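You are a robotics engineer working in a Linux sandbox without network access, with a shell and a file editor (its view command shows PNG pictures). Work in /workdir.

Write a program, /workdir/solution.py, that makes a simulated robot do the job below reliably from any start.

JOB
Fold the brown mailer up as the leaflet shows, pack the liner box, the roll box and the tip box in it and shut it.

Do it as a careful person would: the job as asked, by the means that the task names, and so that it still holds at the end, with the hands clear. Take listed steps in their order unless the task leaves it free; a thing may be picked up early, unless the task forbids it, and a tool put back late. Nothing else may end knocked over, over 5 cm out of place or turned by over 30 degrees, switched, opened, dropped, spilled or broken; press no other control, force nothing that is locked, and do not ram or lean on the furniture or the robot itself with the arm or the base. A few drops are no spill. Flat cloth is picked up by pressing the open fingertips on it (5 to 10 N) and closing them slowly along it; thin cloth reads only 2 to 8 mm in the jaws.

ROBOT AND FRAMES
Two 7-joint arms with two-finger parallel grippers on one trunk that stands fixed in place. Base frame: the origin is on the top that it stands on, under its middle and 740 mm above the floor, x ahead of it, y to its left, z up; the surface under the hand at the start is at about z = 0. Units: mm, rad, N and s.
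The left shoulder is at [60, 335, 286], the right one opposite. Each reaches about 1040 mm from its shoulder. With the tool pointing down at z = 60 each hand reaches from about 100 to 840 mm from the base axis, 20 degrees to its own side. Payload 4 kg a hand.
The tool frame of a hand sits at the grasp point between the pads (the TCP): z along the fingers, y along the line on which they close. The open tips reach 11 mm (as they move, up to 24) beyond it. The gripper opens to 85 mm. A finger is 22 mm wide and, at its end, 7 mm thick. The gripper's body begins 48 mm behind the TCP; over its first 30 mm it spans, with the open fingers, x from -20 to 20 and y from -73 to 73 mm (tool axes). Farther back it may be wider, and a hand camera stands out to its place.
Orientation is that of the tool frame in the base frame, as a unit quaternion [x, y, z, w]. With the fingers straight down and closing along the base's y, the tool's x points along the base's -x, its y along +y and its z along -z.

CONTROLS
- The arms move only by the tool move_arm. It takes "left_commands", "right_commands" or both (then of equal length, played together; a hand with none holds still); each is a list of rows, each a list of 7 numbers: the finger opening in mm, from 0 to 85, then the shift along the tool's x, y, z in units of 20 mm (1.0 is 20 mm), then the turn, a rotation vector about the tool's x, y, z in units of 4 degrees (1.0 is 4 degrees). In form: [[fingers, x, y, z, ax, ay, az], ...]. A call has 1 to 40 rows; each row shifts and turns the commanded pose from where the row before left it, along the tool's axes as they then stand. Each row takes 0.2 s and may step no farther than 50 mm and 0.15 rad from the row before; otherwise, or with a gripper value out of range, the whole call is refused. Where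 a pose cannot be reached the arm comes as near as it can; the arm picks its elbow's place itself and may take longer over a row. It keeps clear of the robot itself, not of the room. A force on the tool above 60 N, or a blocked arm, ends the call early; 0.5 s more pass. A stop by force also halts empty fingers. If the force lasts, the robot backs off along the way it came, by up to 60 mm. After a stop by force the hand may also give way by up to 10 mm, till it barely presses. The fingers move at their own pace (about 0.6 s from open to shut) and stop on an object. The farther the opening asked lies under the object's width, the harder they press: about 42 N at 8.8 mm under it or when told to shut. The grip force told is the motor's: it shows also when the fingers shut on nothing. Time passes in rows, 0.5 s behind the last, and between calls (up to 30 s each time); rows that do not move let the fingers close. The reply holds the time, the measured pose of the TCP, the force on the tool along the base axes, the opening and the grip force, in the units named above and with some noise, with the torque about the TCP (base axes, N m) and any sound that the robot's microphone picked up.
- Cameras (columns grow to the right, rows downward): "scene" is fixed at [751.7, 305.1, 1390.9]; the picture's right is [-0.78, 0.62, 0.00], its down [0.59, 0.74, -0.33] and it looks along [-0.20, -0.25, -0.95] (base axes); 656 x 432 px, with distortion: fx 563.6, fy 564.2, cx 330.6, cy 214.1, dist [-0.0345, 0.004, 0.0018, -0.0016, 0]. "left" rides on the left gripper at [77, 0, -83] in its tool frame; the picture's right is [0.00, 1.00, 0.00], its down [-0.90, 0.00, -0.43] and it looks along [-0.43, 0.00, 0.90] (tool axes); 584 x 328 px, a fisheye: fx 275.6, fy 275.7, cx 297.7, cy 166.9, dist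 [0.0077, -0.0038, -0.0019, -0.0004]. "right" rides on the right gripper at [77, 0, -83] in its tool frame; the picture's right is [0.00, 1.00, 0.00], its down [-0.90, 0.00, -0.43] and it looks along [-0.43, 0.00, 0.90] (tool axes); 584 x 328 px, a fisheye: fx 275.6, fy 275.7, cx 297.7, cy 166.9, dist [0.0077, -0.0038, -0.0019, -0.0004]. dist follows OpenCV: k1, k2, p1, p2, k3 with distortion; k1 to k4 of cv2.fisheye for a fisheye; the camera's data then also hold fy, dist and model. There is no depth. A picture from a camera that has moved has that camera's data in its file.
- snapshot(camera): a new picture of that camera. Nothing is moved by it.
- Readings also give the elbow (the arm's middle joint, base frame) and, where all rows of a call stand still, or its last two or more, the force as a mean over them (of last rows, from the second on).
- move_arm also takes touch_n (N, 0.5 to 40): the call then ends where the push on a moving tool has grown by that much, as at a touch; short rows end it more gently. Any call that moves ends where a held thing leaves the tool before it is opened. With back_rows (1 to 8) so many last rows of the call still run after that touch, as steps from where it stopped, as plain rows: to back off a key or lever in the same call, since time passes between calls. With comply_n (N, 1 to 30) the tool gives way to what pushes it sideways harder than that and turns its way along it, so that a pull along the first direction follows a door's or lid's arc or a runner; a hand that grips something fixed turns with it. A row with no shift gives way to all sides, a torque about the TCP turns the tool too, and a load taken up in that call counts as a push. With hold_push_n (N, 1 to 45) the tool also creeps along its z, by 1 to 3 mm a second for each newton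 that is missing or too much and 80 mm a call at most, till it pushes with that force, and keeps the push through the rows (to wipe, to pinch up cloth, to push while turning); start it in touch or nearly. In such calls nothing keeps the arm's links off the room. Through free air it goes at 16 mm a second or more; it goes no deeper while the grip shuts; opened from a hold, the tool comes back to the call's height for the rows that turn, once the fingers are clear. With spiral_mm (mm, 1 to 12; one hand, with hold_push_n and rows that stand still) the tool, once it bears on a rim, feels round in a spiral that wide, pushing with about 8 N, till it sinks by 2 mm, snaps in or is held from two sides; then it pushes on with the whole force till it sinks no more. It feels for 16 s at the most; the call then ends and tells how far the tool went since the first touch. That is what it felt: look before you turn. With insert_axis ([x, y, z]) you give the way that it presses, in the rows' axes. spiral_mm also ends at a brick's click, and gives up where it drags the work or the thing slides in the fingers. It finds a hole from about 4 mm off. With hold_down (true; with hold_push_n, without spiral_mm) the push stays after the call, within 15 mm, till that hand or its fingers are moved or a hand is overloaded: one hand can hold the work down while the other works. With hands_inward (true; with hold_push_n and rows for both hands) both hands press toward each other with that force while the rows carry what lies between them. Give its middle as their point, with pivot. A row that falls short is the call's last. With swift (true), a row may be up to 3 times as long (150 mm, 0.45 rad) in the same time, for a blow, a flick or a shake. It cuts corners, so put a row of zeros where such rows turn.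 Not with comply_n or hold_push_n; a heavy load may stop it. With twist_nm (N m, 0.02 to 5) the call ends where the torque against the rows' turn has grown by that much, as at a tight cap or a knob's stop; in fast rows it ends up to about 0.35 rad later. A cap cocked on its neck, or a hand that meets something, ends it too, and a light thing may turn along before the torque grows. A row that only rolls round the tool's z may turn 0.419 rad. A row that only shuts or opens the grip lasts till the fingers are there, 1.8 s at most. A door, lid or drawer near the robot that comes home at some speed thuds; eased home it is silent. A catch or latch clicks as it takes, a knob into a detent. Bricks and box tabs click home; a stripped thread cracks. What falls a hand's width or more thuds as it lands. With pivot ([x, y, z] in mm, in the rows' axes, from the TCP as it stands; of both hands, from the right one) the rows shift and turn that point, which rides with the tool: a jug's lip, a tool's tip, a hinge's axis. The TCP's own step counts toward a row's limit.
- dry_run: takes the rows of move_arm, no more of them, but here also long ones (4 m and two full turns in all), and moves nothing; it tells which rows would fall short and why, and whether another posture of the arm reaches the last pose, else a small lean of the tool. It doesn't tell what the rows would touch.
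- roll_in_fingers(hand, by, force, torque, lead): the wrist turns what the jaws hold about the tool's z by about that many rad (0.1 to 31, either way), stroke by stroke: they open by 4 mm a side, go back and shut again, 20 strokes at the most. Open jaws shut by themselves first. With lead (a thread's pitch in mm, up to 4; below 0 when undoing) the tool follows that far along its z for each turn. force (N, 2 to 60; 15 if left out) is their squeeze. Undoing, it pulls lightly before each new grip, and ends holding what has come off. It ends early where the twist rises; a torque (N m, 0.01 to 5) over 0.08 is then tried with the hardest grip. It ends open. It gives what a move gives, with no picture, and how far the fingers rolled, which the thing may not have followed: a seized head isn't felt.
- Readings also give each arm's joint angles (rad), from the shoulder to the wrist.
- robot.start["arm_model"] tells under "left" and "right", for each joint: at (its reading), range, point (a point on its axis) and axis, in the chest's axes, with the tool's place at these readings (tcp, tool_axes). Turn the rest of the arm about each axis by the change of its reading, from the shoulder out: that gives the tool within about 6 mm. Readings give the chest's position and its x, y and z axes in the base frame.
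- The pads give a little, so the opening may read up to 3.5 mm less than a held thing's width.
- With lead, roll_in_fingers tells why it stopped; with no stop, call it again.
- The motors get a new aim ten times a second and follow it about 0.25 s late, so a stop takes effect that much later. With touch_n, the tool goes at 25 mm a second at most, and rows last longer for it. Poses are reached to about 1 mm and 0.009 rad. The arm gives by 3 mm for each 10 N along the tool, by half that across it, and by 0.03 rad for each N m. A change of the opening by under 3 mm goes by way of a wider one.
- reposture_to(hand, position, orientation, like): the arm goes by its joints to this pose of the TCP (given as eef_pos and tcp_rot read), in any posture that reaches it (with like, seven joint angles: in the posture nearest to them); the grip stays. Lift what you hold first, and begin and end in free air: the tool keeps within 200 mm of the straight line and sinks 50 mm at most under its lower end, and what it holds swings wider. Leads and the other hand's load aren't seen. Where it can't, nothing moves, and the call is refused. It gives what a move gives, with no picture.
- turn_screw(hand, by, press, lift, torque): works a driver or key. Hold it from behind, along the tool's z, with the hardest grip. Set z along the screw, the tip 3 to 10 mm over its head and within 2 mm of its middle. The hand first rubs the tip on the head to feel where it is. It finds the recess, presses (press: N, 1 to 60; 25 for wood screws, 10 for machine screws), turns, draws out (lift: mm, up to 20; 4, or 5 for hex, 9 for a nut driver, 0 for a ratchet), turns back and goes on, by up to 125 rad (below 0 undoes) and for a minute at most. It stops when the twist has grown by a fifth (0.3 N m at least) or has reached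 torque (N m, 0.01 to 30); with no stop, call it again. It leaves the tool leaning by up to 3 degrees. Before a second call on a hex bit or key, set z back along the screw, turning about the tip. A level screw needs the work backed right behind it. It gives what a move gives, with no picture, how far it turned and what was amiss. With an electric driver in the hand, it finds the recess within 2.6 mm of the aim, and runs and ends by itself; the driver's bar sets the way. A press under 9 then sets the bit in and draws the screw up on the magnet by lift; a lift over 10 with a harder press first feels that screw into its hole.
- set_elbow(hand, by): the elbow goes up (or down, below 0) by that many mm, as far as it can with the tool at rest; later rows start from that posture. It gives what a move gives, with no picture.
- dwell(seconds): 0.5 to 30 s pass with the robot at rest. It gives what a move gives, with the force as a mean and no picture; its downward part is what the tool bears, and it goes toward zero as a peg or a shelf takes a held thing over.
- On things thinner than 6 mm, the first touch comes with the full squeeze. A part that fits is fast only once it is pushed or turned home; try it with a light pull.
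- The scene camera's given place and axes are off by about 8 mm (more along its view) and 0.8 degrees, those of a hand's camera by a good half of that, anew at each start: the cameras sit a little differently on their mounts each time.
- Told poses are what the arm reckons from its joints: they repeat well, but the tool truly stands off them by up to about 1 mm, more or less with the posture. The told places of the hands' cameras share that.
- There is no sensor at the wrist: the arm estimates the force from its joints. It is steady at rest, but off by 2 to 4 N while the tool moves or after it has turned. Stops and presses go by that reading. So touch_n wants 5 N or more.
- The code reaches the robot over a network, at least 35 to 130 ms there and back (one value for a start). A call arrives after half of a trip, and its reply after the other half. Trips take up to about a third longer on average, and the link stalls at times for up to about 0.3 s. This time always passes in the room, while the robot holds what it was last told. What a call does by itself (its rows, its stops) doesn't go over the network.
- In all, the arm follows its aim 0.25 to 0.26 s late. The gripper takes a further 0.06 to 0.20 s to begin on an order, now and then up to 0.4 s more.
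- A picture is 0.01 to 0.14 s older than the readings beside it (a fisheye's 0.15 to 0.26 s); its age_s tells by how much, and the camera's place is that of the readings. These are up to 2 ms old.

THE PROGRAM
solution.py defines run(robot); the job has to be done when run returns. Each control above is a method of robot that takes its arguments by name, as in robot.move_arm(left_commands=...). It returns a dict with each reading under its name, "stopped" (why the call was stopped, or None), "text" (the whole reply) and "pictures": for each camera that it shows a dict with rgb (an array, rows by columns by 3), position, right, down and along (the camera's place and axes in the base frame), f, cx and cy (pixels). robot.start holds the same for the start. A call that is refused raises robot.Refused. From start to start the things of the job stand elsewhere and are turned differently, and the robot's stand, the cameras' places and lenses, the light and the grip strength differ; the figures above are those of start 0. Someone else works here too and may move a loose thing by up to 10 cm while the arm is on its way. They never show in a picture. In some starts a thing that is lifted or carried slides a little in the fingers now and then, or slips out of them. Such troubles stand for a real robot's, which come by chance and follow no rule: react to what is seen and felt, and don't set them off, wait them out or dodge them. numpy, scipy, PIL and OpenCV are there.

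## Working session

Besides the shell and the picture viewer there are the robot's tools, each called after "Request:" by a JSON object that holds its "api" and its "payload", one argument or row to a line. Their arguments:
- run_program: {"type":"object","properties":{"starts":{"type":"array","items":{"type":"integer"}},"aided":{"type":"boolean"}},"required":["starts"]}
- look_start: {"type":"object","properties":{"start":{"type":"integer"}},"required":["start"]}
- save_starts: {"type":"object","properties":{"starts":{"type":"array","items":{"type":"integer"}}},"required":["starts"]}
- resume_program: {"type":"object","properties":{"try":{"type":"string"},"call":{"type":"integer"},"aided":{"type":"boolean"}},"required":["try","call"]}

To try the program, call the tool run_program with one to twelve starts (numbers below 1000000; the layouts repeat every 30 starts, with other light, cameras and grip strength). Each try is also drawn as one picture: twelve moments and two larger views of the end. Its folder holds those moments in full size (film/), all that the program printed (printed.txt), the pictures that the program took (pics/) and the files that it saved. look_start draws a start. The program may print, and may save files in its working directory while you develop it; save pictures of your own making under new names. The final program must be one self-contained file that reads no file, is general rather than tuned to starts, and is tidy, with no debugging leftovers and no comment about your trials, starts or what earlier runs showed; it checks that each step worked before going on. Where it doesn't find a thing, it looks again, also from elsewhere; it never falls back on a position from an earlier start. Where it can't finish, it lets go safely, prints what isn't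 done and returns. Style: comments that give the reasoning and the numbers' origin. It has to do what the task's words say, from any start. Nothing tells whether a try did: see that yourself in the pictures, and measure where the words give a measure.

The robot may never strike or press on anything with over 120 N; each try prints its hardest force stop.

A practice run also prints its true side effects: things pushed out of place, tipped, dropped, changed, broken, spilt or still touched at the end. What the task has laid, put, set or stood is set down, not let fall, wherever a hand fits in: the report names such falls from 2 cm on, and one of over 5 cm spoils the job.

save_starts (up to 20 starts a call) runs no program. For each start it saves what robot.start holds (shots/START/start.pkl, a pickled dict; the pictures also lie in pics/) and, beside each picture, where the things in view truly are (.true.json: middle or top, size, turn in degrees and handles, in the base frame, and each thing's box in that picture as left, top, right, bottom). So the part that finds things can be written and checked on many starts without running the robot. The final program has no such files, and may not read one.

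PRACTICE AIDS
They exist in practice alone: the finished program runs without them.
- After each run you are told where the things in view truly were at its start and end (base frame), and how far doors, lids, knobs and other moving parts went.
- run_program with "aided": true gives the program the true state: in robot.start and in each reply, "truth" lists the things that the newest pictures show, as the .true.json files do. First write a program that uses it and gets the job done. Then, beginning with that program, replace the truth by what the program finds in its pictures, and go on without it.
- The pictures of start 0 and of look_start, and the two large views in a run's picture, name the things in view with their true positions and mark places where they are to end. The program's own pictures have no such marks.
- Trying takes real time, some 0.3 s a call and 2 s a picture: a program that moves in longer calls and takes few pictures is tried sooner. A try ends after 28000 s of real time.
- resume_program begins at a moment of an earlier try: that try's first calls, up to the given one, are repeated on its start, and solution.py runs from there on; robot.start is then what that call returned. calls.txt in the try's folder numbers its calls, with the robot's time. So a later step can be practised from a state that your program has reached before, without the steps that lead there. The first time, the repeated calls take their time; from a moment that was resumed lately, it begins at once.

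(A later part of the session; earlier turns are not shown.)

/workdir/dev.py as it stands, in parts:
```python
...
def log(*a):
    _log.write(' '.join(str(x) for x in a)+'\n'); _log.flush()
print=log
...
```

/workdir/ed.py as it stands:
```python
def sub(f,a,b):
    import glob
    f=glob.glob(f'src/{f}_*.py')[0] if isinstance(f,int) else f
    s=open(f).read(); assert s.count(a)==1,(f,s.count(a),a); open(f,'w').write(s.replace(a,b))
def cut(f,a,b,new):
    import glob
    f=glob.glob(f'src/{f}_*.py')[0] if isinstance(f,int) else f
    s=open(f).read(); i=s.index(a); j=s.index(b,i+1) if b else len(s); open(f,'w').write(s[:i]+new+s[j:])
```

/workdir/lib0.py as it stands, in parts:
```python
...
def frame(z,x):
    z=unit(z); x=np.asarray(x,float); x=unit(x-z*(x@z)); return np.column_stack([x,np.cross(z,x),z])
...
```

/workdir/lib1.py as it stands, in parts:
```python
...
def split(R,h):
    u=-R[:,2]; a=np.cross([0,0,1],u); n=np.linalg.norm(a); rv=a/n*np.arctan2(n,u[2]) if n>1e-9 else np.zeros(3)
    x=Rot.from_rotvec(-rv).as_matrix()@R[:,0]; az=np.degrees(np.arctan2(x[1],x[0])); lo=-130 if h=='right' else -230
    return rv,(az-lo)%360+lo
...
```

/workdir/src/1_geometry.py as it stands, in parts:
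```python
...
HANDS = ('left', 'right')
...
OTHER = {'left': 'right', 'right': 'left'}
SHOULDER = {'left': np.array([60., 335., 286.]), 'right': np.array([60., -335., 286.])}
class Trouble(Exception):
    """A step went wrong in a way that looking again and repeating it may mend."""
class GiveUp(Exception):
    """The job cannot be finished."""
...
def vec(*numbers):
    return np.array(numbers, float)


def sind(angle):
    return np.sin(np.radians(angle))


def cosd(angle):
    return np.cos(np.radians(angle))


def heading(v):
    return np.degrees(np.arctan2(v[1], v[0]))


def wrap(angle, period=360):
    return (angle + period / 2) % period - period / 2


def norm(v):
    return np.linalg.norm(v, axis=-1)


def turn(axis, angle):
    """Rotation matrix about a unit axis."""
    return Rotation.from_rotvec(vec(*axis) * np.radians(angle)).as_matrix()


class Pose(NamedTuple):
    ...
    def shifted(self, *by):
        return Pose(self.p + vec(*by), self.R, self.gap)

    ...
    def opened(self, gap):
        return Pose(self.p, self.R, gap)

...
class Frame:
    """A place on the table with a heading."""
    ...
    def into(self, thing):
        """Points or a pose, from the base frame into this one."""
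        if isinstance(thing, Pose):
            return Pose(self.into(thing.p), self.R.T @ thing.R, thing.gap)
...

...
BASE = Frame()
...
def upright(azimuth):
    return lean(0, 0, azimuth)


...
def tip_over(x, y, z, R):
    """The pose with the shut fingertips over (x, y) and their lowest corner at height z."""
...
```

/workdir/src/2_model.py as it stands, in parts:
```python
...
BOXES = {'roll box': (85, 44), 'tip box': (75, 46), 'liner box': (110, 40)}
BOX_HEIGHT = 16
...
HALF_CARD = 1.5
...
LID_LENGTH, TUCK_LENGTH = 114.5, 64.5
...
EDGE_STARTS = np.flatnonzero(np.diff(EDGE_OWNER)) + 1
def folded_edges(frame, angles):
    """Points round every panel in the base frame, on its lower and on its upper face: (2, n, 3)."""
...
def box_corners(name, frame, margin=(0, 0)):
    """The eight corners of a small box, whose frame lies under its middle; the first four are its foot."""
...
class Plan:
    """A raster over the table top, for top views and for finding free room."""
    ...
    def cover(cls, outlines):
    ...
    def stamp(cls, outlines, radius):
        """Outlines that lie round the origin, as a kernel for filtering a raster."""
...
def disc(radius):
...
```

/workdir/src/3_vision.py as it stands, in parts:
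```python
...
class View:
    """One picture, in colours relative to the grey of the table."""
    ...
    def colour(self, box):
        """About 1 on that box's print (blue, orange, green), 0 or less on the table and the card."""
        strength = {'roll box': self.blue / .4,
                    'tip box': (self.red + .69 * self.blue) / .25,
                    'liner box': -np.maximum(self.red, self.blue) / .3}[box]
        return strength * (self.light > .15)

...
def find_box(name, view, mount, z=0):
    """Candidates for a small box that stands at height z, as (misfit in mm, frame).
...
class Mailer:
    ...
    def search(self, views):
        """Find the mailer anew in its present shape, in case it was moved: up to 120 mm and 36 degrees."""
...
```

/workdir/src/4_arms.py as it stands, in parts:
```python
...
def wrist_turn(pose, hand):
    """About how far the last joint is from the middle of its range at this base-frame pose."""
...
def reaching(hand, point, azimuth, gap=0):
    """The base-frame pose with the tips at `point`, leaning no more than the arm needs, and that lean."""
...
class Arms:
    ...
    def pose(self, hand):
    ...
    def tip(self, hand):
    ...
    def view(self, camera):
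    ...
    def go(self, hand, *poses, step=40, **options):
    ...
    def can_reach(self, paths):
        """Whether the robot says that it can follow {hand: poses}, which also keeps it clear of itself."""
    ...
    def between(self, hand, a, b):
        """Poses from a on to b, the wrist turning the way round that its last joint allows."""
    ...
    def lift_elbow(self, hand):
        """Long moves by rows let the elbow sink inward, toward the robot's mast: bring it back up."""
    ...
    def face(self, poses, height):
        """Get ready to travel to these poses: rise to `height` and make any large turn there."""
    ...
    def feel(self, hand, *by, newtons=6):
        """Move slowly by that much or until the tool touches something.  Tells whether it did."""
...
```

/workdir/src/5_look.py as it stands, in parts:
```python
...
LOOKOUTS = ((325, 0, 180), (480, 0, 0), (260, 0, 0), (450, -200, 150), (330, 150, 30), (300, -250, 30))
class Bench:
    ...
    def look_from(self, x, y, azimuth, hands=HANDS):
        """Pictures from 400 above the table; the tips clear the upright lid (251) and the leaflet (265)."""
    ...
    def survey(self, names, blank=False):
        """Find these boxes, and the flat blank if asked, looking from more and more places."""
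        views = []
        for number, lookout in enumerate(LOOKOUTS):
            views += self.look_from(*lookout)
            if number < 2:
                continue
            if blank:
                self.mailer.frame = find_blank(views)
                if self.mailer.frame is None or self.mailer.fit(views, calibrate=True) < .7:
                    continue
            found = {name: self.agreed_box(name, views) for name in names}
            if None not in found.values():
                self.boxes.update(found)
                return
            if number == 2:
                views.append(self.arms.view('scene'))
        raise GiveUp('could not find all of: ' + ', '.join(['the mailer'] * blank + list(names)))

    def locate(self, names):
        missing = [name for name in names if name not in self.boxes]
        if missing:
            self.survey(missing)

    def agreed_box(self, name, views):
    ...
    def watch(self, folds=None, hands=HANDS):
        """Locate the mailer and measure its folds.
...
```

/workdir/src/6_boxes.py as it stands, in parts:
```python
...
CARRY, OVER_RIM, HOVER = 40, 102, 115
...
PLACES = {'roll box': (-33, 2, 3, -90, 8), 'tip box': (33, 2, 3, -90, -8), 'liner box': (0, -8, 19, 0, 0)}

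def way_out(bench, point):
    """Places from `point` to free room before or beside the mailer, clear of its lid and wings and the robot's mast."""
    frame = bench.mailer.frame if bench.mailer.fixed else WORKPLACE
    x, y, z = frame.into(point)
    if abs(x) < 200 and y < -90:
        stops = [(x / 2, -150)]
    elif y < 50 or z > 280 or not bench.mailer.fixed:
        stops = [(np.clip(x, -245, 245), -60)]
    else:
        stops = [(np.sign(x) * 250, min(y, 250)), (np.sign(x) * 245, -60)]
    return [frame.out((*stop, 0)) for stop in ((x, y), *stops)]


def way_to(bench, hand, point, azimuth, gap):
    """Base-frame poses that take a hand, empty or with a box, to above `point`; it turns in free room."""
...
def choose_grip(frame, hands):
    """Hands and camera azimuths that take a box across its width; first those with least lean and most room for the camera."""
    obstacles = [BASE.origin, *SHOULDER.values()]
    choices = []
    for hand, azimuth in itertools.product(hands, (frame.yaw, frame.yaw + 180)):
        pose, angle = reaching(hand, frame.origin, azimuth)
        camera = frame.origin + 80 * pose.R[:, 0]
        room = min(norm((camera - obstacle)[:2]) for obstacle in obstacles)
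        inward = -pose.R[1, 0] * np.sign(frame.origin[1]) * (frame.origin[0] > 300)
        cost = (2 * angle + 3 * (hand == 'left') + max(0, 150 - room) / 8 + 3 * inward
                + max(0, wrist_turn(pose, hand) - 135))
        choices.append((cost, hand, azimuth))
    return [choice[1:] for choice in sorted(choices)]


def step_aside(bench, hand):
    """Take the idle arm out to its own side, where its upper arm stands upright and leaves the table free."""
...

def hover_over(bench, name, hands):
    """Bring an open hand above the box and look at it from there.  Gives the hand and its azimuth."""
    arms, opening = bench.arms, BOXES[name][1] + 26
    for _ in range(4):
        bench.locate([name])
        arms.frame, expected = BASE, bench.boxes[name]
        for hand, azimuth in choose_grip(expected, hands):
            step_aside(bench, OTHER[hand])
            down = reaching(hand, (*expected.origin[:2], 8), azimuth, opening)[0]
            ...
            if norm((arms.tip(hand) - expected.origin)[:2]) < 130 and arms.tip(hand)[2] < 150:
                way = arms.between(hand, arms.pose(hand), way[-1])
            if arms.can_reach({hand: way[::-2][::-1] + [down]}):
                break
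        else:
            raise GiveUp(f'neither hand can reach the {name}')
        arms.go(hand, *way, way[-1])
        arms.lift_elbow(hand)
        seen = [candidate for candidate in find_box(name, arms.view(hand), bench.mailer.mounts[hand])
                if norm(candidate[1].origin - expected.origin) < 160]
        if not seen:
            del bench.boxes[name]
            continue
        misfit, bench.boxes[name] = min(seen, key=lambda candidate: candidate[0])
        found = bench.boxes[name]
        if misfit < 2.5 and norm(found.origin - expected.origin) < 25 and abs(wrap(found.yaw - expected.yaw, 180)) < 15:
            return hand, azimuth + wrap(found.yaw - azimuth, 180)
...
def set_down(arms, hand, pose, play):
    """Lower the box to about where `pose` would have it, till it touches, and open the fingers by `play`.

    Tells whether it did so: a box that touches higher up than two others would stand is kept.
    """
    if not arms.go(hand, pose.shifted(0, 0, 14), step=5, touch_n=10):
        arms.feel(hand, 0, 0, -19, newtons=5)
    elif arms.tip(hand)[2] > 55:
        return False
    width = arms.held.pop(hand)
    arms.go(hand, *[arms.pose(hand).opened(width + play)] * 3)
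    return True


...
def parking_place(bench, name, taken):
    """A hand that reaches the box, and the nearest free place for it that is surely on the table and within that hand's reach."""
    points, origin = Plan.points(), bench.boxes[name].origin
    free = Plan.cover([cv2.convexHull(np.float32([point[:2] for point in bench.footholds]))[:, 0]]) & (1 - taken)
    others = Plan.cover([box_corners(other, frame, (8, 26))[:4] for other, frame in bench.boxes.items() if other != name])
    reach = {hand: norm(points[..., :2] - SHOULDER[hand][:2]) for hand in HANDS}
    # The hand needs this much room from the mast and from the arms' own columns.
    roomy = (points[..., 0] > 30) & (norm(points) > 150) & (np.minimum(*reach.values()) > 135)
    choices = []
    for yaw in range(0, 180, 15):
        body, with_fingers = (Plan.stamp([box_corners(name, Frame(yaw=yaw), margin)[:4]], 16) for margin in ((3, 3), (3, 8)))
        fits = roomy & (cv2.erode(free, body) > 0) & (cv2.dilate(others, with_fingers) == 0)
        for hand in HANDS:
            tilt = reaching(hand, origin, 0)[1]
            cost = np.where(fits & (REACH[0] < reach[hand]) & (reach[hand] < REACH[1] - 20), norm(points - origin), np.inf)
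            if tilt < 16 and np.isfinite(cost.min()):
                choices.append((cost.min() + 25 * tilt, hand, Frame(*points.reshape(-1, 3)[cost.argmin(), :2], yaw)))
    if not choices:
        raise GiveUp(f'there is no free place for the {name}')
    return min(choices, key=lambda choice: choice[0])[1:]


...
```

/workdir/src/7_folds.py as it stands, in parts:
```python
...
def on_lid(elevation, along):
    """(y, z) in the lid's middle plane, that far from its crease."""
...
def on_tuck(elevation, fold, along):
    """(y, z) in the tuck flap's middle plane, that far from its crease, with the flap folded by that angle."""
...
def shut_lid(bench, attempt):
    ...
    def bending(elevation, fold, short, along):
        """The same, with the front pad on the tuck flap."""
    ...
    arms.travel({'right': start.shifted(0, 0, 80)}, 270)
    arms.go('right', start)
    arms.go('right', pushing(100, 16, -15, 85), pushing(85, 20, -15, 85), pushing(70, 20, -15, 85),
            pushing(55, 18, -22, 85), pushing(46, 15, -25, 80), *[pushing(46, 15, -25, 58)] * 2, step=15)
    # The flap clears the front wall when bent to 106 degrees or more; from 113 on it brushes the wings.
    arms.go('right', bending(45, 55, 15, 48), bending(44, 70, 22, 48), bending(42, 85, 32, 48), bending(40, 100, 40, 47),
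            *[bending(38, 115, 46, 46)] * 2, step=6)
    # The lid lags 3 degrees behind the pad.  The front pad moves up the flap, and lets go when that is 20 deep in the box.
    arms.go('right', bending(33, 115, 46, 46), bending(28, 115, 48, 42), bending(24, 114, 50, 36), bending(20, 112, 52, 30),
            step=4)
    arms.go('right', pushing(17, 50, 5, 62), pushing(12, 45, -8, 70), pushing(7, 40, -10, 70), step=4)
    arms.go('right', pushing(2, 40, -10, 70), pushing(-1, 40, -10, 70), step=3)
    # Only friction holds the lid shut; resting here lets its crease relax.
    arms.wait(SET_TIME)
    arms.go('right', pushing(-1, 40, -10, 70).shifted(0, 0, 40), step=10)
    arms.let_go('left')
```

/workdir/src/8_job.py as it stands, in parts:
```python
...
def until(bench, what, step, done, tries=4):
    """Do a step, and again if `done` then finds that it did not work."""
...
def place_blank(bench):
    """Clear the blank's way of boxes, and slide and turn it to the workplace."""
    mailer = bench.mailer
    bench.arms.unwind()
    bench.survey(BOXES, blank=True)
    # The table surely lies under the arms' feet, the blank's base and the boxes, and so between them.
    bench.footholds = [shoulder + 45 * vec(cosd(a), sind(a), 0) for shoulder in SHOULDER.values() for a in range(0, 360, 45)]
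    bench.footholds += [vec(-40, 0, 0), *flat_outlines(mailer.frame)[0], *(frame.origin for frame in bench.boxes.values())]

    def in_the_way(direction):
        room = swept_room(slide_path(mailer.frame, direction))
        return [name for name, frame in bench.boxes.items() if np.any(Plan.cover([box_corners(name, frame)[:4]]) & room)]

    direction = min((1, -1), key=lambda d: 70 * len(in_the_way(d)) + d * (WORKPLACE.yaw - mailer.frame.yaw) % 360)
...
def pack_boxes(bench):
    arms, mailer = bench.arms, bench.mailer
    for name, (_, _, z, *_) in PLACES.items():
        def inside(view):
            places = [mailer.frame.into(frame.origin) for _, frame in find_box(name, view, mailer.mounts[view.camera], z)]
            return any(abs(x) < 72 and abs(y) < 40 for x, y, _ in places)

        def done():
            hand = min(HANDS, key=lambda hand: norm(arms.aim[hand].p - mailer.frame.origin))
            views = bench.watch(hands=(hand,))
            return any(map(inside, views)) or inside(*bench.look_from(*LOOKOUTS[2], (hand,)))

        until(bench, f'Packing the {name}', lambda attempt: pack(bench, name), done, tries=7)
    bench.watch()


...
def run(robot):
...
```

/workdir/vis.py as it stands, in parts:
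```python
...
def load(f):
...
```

```bash
cd /workdir && ls runs/054_start46/pics/*.png | tail -22 | xargs -n1 basename | tr '\n' ' '; cat vis.py | head -30; cat > t11.py <<'EOF'
exec(open('tv.py').read())
import os
def chk(run,n):
    o,yaw,ang,mounts,free,A,T,vs=pickle.load(open(f'runs/{run}/fit{n}.pkl','rb'))
    fr=Frame(o[0],o[1],yaw)
    for cam,pic in vs:
        v=View(cam,pic)
        for name,(_,_,z,*_) in PLACES.items():
            print(run,n,cam,name,[(round(m,1),fr.into(f.origin)[:2].round().tolist(),round(wrap(f.yaw-yaw,180))) for m,f in find_box(name,v,mounts[cam],z)])
    return vs
if __name__=='__main__':
    vs=chk('054_start46',243)
    cv2.imwrite('v/a.png',cv2.resize(np.asarray(vs[0][1]['rgb'],np.uint8)[:,:,::-1],None,fx=2,fy=2))
EOF
python t11.py
```

```text
190_left.png 191_right.png 223_left.png 224_right.png 245_left.png 246_right.png 254_right.png 269_right.png 273_right.png 285_right.png 289_right.png 304_right.png 309_left.png 310_right.png 329_left.png 330_right.png 348_left.png 349_right.png 367_left.png 368_right.png 389_left.png 390_right.png import numpy as np, cv2, json, glob
def load(f):
    d=json.load(open(f[:-4]+'.json')); d['rgb']=cv2.imread(f)[:,:,::-1]; return d
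def project(c,P):
    P=np.asarray(P,float); A=np.array([c['right'],c['down'],c['along']]); q=(P-np.array(c['position']))@A.T
    k=c['dist']
    if c['model']=='fisheye':
        r=np.hypot(q[...,0],q[...,1])+1e-9; t=np.arctan2(r,q[...,2]); t2=t*t
        s=t*(1+t2*(k[0]+t2*(k[1]+t2*(k[2]+t2*k[3]))))/r
        x,y=q[...,0]*s,q[...,1]*s
    else:
        a,b=q[...,0]/q[...,2],q[...,1]/q[...,2]; r2=a*a+b*b; s=1+r2*(k[0]+r2*(k[1]+r2*k[4]))
        x=a*s+2*k[2]*a*b+k[3]*(r2+2*a*a); y=b*s+k[2]*(r2+2*b*b)+2*k[3]*a*b
    return np.stack([c['cx']+c['f']*x,c['cy']+c['fy']*y],-1)
def ortho(c,o,X,Y,xr,yr,res):
    xs=np.arange(xr[0],xr[1],res); ys=np.arange(yr[1],yr[0],-res)
    P=o+xs[None,:,None]*X+ys[:,None,None]*Y
    uv=project(c,P).astype(np.float32)
    return cv2.remap(np.ascontiguousarray(c['rgb']),uv[...,0],uv[...,1],cv2.INTER_CUBIC)
def grid(im,xr,yr,res,st=10):
    im=im.copy(); ov=im.copy()
    for x in range(int(np.ceil(xr[0]/st)*st),xr[1],st):
        u=int(round((x-xr[0])/res)); cv2.line(ov,(u,0),(u,im.shape[0]),(0,255,255) if x%50==0 else (255,255,255),1)
    for y in range(int(np.ceil(yr[0]/st)*st),yr[1],st):
        v=int(round((yr[1]-y)/res)); cv2.line(ov,(0,v),(im.shape[1],v),(0,255,255) if y%50==0 else (255,255,255),1)
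    im=cv2.addWeighted(im,.8,ov,.2,0)
    for x in range(int(np.ceil(xr[0]/50)*50),xr[1],50): cv2.putText(im,str(x),(int((x-xr[0])/res),12),0,.45,(255,255,0),1)
    for y in range(int(np.ceil(yr[0]/50)*50),yr[1],50): cv2.putText(im,str(y),(0,int((yr[1]-y)/res)),0,.45,(255,255,0),1)
    return im
054_start46 243 right roll box [(np.float64(1.7), [-36.0, 1.0], -89)]
054_start46 243 right tip box [(np.float64(11.1), [-37.0, 7.0], 89), (np.float64(20.0), [295.0, 355.0], 73)]
054_start46 243 right liner box [(np.float64(18.0), [-239.0, -193.0], 61)]
```

View /workdir/v/a.png

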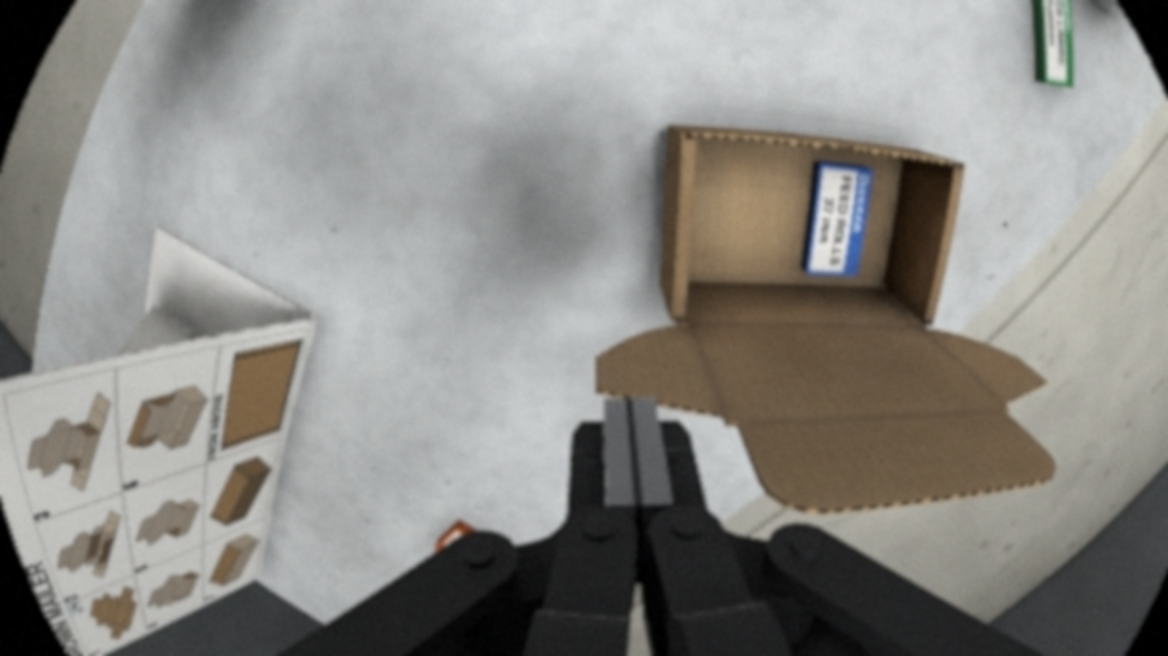

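```bash
cd /workdir && python - <<'EOF'
from ed import *
sub(3,"'tip box': (self.red + .69 * self.blue) / .25,","'tip box': np.minimum(self.red + .69 * self.blue, self.red) / .25,")
EOF
cat > t11.py <<'EOF'
exec(open('tv.py').read())
import os,re
from multiprocessing import Pool
def job(run):
    L=open(f'{run}/log.txt').read()
    if '=== 5' not in L: return ''
    a=int(re.search(r'=== 5 .* after call (\d+)',L).group(1)); m=re.search(r'=== 6 .* after call (\d+)',L); b=int(m.group(1)) if m else 9999
    out=''
    for f in sorted(glob.glob(f'{run}/fit*.pkl')):
        n=int(f[-7:-4])
        if not a<n<=b: continue
        o,yaw,ang,mounts,free,A,T,vs=pickle.load(open(f,'rb')); fr=Frame(o[0],o[1],yaw)
        if len(vs)>1: continue
        for cam,pic in vs:
            v=View(cam,pic); s=''
            for name,(_,_,z,*_) in PLACES.items():
                c=[(m,*fr.into(f.origin)[:2]) for m,f in find_box(name,v,mounts[cam],z)]
                s+=f" {name[:3]}:"+','.join(f'{m:.1f}({x:.0f} {y:.0f})' for m,x,y in c if abs(x)<100 and abs(y)<70)
            out+=f'{run[5:]} {n} {cam[0]}{s}\n'
    return out
with Pool(8) as p: print(''.join(p.map(job,sorted(glob.glob('runs/054_*')+glob.glob('runs/049_*')))))
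EOF
python t11.py
```

```text
049_start1 259 r rol:2.5(-35 2) tip: lin:
049_start1 278 r rol:2.6(-38 1) tip:1.3(32 3) lin:
049_start1 296 r rol: tip:16.2(23 30) lin:1.7(-2 -8)
049_start11 247 r rol:1.9(-35 4) tip: lin:
049_start11 266 r rol:1.9(-35 5) tip:0.6(31 2) lin:
049_start11 284 r rol: tip:20.1(24 42) lin:1.7(-4 -7)
049_start12 253 l rol:1.5(-33 2) tip: lin:
049_start12 275 r rol:1.9(-34 2) tip:1.1(35 2) lin:
049_start12 293 r rol: tip:13.0(40 26) lin:1.4(1 -6)
049_start15 251 r rol:2.0(-35 2) tip: lin:
049_start15 270 r rol:2.1(-37 2) tip:0.6(31 2) lin:
049_start15 288 r rol: tip:20.7(24 42) lin:1.5(-2 -8)
049_start18 256 r rol:1.7(-34 2) tip: lin:
049_start18 275 r rol:1.9(-40 1) tip:1.0(30 3) lin:
049_start18 296 l rol:1.4(-38 1) tip: lin:1.6(1 -7)
049_start21 230 r rol:2.4(-35 4) tip: lin:
049_start21 248 r rol:2.5(-36 4) tip:0.6(33 2) lin:
049_start21 266 r rol: tip:0.9(32 2) lin:1.9(-4 -7)
049_start23 245 r rol:1.9(-35 1) tip: lin:
049_start23 264 r rol:1.9(-35 1) tip:0.9(33 3) lin:
049_start23 285 l rol: tip: lin:1.6(-1 -6)
049_start27 234 r rol:2.5(-34 4) tip: lin:
049_start27 253 r rol:2.7(-35 4) tip:0.7(30 3) lin:
049_start27 271 r rol: tip:13.3(32 28) lin:1.8(-4 -6)
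054_start30 258 r rol:2.2(-34 1) tip: lin:
054_start30 275 r rol:2.4(-34 1) tip: lin:
054_start30 316 r rol:2.1(-35 1) tip:0.7(32 1) lin:
054_start30 334 r rol: tip: lin:1.8(1 -7)
054_start32 248 r rol:2.4(-33 3) tip: lin:
054_start32 268 r rol:2.3(-34 3) tip:0.7(31 1) lin:
054_start32 286 r rol: tip:18.0(28 39) lin:2.1(-3 -7)
054_start34 217 r rol:2.9(-34 0) tip: lin:
054_start34 236 r rol:2.9(-36 0) tip:0.7(31 4) lin:
054_start34 254 r rol: tip:21.1(23 46) lin:1.7(-1 -6)
054_start35 259 r rol:2.2(-34 1) tip: lin:
054_start35 278 r rol:2.3(-36 1) tip:0.8(33 1) lin:
054_start35 296 r rol: tip:0.8(33 1) lin:2.0(-1 -8)
054_start37 258 r rol:2.7(-34 -0) tip: lin:
054_start37 277 r rol:2.6(-38 -0) tip:1.1(31 2) lin:
054_start37 295 r rol: tip:19.2(22 43) lin:1.9(-0 -9)
054_start39 260 r rol: tip: lin:
054_start39 299 l rol: tip: lin:
054_start39 317 l rol: tip: lin:
054_start39 335 l rol: tip: lin:
054_start39 353 l rol: tip: lin:
054_start39 371 l rol: tip: lin:
054_start39 389 l rol: tip: lin:
054_start43 273 l rol:1.4(-33 2) tip: lin:
054_start43 295 r rol:2.1(-36 3) tip:1.1(34 2) lin:
054_start43 313 r rol: tip:0.7(34 2) lin:1.9(-2 -6)
054_start44 252 r rol:1.9(-35 5) tip: lin:
054_start44 271 r rol:2.0(-38 5) tip:0.8(29 2) lin:
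054_start44 291 r rol: tip:20.3(23 44) lin:1.8(-2 -6)
054_start46 228 r rol:1.7(-36 1) tip: lin:
054_start46 243 r rol:1.7(-36 1) tip: lin:
054_start46 261 r rol: tip: lin:1.2(0 -9)
054_start47 249 r rol:1.7(-31 1) tip: lin:
054_start47 268 r rol:2.0(-35 1) tip:0.8(33 2) lin:
054_start47 286 r rol: tip:0.6(34 3) lin:1.5(-2 -8)
054_start50 227 r rol:2.4(-35 4) tip: lin:
054_start50 246 r rol:2.6(-36 4) tip:0.7(30 2) lin:
054_start52 235 r rol:2.1(-35 1) tip: lin:
054_start52 254 r rol:2.2(-37 0) tip:0.9(32 3) lin:
054_start52 272 r rol: tip:20.9(24 43) lin:1.6(-2 -7)
```

```bash
cd /workdir && grep -l parking_place t*.py; python - <<'EOF'
exec(open('tv.py').read())
def outside(e): return HALF_CARD*vec(sind(e),cosd(e))
for a in((45,55,15,48),(44,70,22,48),(42,85,32,48),(40,100,40,47),(38,115,46,46),(33,115,46,46),(28,115,49,42),(24,114,51,36),(20,112,52,30)):
    e,f,s,al=a; sp=on_lid(e,LID_LENGTH-s)+outside(e)-on_tuck(e,f,al)-outside(e-f); print(a,round(norm(sp),1),round(heading(sp)))
EOF
```

```text
t3.py
(45, 55, 15, 48) 59.3 -3
(44, 70, 22, 48) 60.9 5
(42, 85, 32, 48) 62.0 11
(40, 100, 40, 47) 58.5 15
(38, 115, 46, 46) 52.0 20
(33, 115, 46, 46) 52.0 25
(28, 115, 49, 42) 51.8 23
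(24, 114, 51, 36) 51.5 19
(20, 112, 52, 30) 51.7 15
```

```bash
cd /workdir && python - <<'EOF'
from ed import *
sub(7,'''    arms.go('right', bending(33, 115, 46, 46), bending(28, 115, 48, 42), bending(24, 114, 50, 36), bending(20, 112, 52, 30),
            step=4)
''','''    # The opening stays exactly as it is: the gripper would make any small change by way of a wider one.
    entry = bending(33, 115, 46, 46), bending(28, 115, 49, 42), bending(24, 114, 51, 36), bending(20, 112, 52, 30)
    arms.go('right', *(pose.opened(arms.aim['right'].gap) for pose in entry), step=4)
''')
sub(6,'''

def way_out(''','''
# The robot's mast and its arms' feet, each with the distance from it at which a hand still fits round a box.
POSTS = ((vec(0, 0, 0), 112), (vec(60, 335, 0), 132), (vec(60, -335, 0), 132))


def leeway(points):
    """How much farther from the posts these places on the table are than a grip needs."""
    return np.min([norm(points - post) - needed for post, needed in POSTS], axis=0)


def way_out(''')
sub(6,"    obstacles = [BASE.origin, *SHOULDER.values()]\n","")
sub(6,"room = min(norm((camera - obstacle)[:2]) for obstacle in obstacles)","room = min(norm((camera - post)[:2]) for post, _ in POSTS)")
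cut(6,"def hover_over(","        seen = [candidate",'''def approach(bench, hand, point, azimuth, gap, onward):
    """Go above `point` if the robot can follow the way there and the poses `onward`.  Tells whether it could."""
    arms = bench.arms
    step_aside(bench, OTHER[hand])
    if arms.tip(hand)[2] > 280:
        arms.face({hand: onward[-1]}, 0)
    way = way_to(bench, hand, point, azimuth, gap)
    if norm((arms.tip(hand) - point)[:2]) < 130 and arms.tip(hand)[2] < 150:
        way = arms.between(hand, arms.pose(hand), way[-1])
    if not arms.can_reach({hand: way[::-2][::-1] + onward}):
        return False
    arms.go(hand, *way, way[-1])
    arms.lift_elbow(hand)
    return True


def room_for(bench, name, yaw, taken, spare):
    """The Plan's cells where the box, turned so, surely lies on the table, outside `taken` and with `spare` mm of leeway."""
    points = Plan.points()
    free = Plan.cover([cv2.convexHull(np.float32([point[:2] for point in bench.footholds]))[:, 0]]) & (1 - taken)
    others = Plan.cover([box_corners(other, frame, (8, 26))[:4] for other, frame in bench.boxes.items() if other != name])
    body, with_fingers = (Plan.stamp([box_corners(name, Frame(yaw=yaw), margin)[:4]], 16) for margin in ((3, 3), (3, 8)))
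    roomy = (points[..., 0] > 30) & (norm(points) > 150) & (leeway(points) > spare)
    return roomy & (cv2.erode(free, body) > 0) & (cv2.dilate(others, with_fingers) == 0)


def draw_out(bench, name):
    """Drag a box from where no hand fits round it to the nearest free place, by a fingertip that leans away from the post."""
    arms, mailer, place = bench.arms, bench.mailer, bench.boxes[name]
    taken = cv2.dilate(Plan.cover(np.split(folded_edges(mailer.frame, mailer.angles)[0], EDGE_STARTS)), disc(5))
    free = Plan.points()[room_for(bench, name, place.yaw, taken, max(0, leeway(place.origin)) + 35)]
    if not len(free):
        raise GiveUp(f'no hand fits round the {name}, and there is no free place for it')
    goal = free[norm(free - place.origin).argmin()]
    post = min((post for post, _ in POSTS), key=lambda post: norm(place.origin - post))
    away = heading(place.origin - post)
    hands = sorted(HANDS, key=lambda hand: -norm(SHOULDER[hand] - post))
    for hand, tilt, azimuth in itertools.product(hands, (22, 32), (away + 90, away - 90, away)):
        R = turn((-sind(away), cosd(away), 0), tilt) @ upright(azimuth)
        before, above = (tip_over(*point[:2], BOX_HEIGHT + 10, R) for point in (goal, place.origin))
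        onward = [before.shifted(0, 0, 20), above, above.shifted(0, 0, -14), before.shifted(0, 0, -14)]
        if wrist_turn(above, hand) < 155 and approach(bench, hand, goal, azimuth, 0, onward):
            break
    else:
        raise GiveUp(f'neither hand can reach the {name}')
    arms.go(hand, *onward[:2], step=25)
    del bench.boxes[name]
    if not arms.feel(hand, 0, 0, -17):
        raise Trouble(f'missed the {name}')
    # 2 mm deeper, the arm's give presses with some 12 N; the fingertip grips the carton better than the table does.
    pressed = arms.pose(hand).shifted(0, 0, -2)
    arms.go(hand, pressed, pressed.shifted(*(goal - place.origin)), step=8)
    arms.go(hand, before.shifted(0, 0, 20), reaching(hand, (*goal[:2], HOVER), azimuth)[0], step=25)
    bench.boxes[name] = Frame(*goal[:2], place.yaw)


def hover_over(bench, name, hands):
    """Bring an open hand above the box and look at it from there.  Gives the hand and its azimuth."""
    arms, opening = bench.arms, BOXES[name][1] + 26
    for _ in range(5):
        bench.locate([name])
        arms.frame, expected = BASE, bench.boxes[name]
        for hand, azimuth in choose_grip(expected, hands) if leeway(expected.origin) > 0 else ():
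            if approach(bench, hand, expected.origin, azimuth, opening,
                        [reaching(hand, (*expected.origin[:2], 8), azimuth, opening)[0]]):
                break
        else:
            draw_out(bench, name)
            continue
''')
cut(6,"    points, origin = Plan.points(), bench.boxes[name].origin","        for hand in HANDS:\n            tilt",'''    points, origin = Plan.points(), bench.boxes[name].origin
    reach = {hand: norm(points[..., :2] - SHOULDER[hand][:2]) for hand in HANDS}
    choices = []
    for yaw in range(0, 180, 15):
        fits = room_for(bench, name, yaw, taken, 8)
''')
cut(8,"    for name, (_, _, z, *_) in PLACES.items():","        until(bench, f'Packing",'''
    def within(frame):
        return all(np.abs(mailer.frame.into(frame.origin)[:2]) < (72, 40))

    for name, (_, _, z, *_) in PLACES.items():
        def inside(views):
            return [misfit for view in views for misfit, frame in find_box(name, view, mailer.mounts[view.camera], z)
                    if within(frame)]

        def done():
            hands = [min(HANDS, key=lambda hand: norm(arms.aim[hand].p - mailer.frame.origin))]
            misfits = inside(bench.watch(hands=hands)) or inside(bench.look_from(*LOOKOUTS[2], hands))
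            # A box that shows only in part, as after a slip, counts as packed if it is nowhere on the table.
            return bool(misfits) and (min(misfits) < 6 or not bench.survey([name]) or within(bench.boxes[name]))

''')
sub(5,'''"""Find these boxes, and the flat blank if asked, looking from more and more places."""''','''"""Look for these boxes, and the flat blank if asked, from more and more places.  Tells whether all were found."""''')
sub(5,'''                self.boxes.update(found)
                return
''','''                self.boxes.update(found)
                return True
''')
sub(5,'''        raise GiveUp('could not find all of: ' + ', '.join(['the mailer'] * blank + list(names)))
''','''        return False
''')
sub(5,'''        if missing:
            self.survey(missing)
''','''        if missing and not self.survey(missing):
            raise GiveUp('could not find the ' + ' and the '.join(missing))
''')
sub(8,"    bench.survey(BOXES, blank=True)\n","    if not bench.survey(BOXES, blank=True):\n        raise GiveUp('could not find the blank and all three boxes')\n")
EOF
cat t3.py; sed -n 1,20p src/6_boxes.py
```

```text
exec(open('tv.py').read())
class B: pass
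for n in range(30):
    T=truth(n); F=lambda k:Frame(*T[k]['centre'][:2],T[k]['yaw']); b=B(); b.mailer=Mailer(); m=b.mailer; m.frame=F('brown mailer'); b.boxes={k:F(k) for k in BOXES}; t0=time.time()
    b.footholds=[s+45*vec(cosd(a),sind(a),0) for s in SHOULDER.values() for a in range(0,360,45)]+[vec(-40,0,0),*flat_outlines(m.frame)[0],*(f.origin for f in b.boxes.values())]
    def way(d):
        room=swept_room(slide_path(m.frame,d)); return [k for k,f in b.boxes.items() if np.any(Plan.cover([box_corners(k,f)[:4]])&room)]
    d=min((1,-1),key=lambda d:70*len(way(d))+d*(WORKPLACE.yaw-m.frame.yaw)%360); o=f'{n} dir{d}'
    path=slide_path(m.frame,d)
    for k in way(d):
        
        try: h,p=parking_place(b,k,cv2.dilate(swept_room(path),disc(2)))
        except GiveUp: h,p='-',None
        pass; o+=f' {k[0]}:{h[0]}'+(f'({p.origin[0]:.0f},{p.origin[1]:.0f},{p.yaw})' if p else ' NONE')
        if p: b.boxes[k]=p
    o+=' |'
    for i in range(5):
        S=cage_strokes(slide_path(m.frame,d),b.boxes)
        if not S: o+=' STUCK'; break
        fr,g=S[0]; m.frame=fr[-1]; o+=f" {g['right'][0][:2]}{'f'*(g['left'][1]+g['right'][1])}->{m.frame.yaw:.0f} l{max(cage_pose(h,f,*g[h])[1] for h in HANDS for f in fr)}"
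        if norm(m.frame.origin-WORKPLACE.origin)<1: break
    o+=' | '+' '.join(f"{k[0]}:{choose_grip(b.boxes[k],HANDS)[0][0][0]}{reaching(choose_grip(b.boxes[k],HANDS)[0][0],b.boxes[k].origin,0)[1]}" for k in BOXES)
    print(o,f'{time.time()-t0:.1f}s')

# ---------------------------------------------------------- handling the boxes

# Tip heights: boxes are carried just clear of each other, so that one that
# slips out falls flat and not far; only over the mailer's rim (74) higher.
CARRY, OVER_RIM, HOVER = 40, 102, 115
# Where each box goes in the mailer: x, y, the height it stands at, the camera's
# azimuth and the hand's lean away from the nearer side wall.  The floor
# (180 x 115) has no room for all three plus the fingers, so the liner box lies across the others.
PLACES = {'roll box': (-33, 2, 3, -90, 8), 'tip box': (33, 2, 3, -90, -8), 'liner box': (0, -8, 19, 0, 0)}

# The robot's mast and its arms' feet, each with the distance from it at which a hand still fits round a box.
POSTS = ((vec(0, 0, 0), 112), (vec(60, 335, 0), 132), (vec(60, -335, 0), 132))


def leeway(points):
    """How much farther from the posts these places on the table are than a grip needs."""
    return np.min([norm(points - post) - needed for post, needed in POSTS], axis=0)
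```

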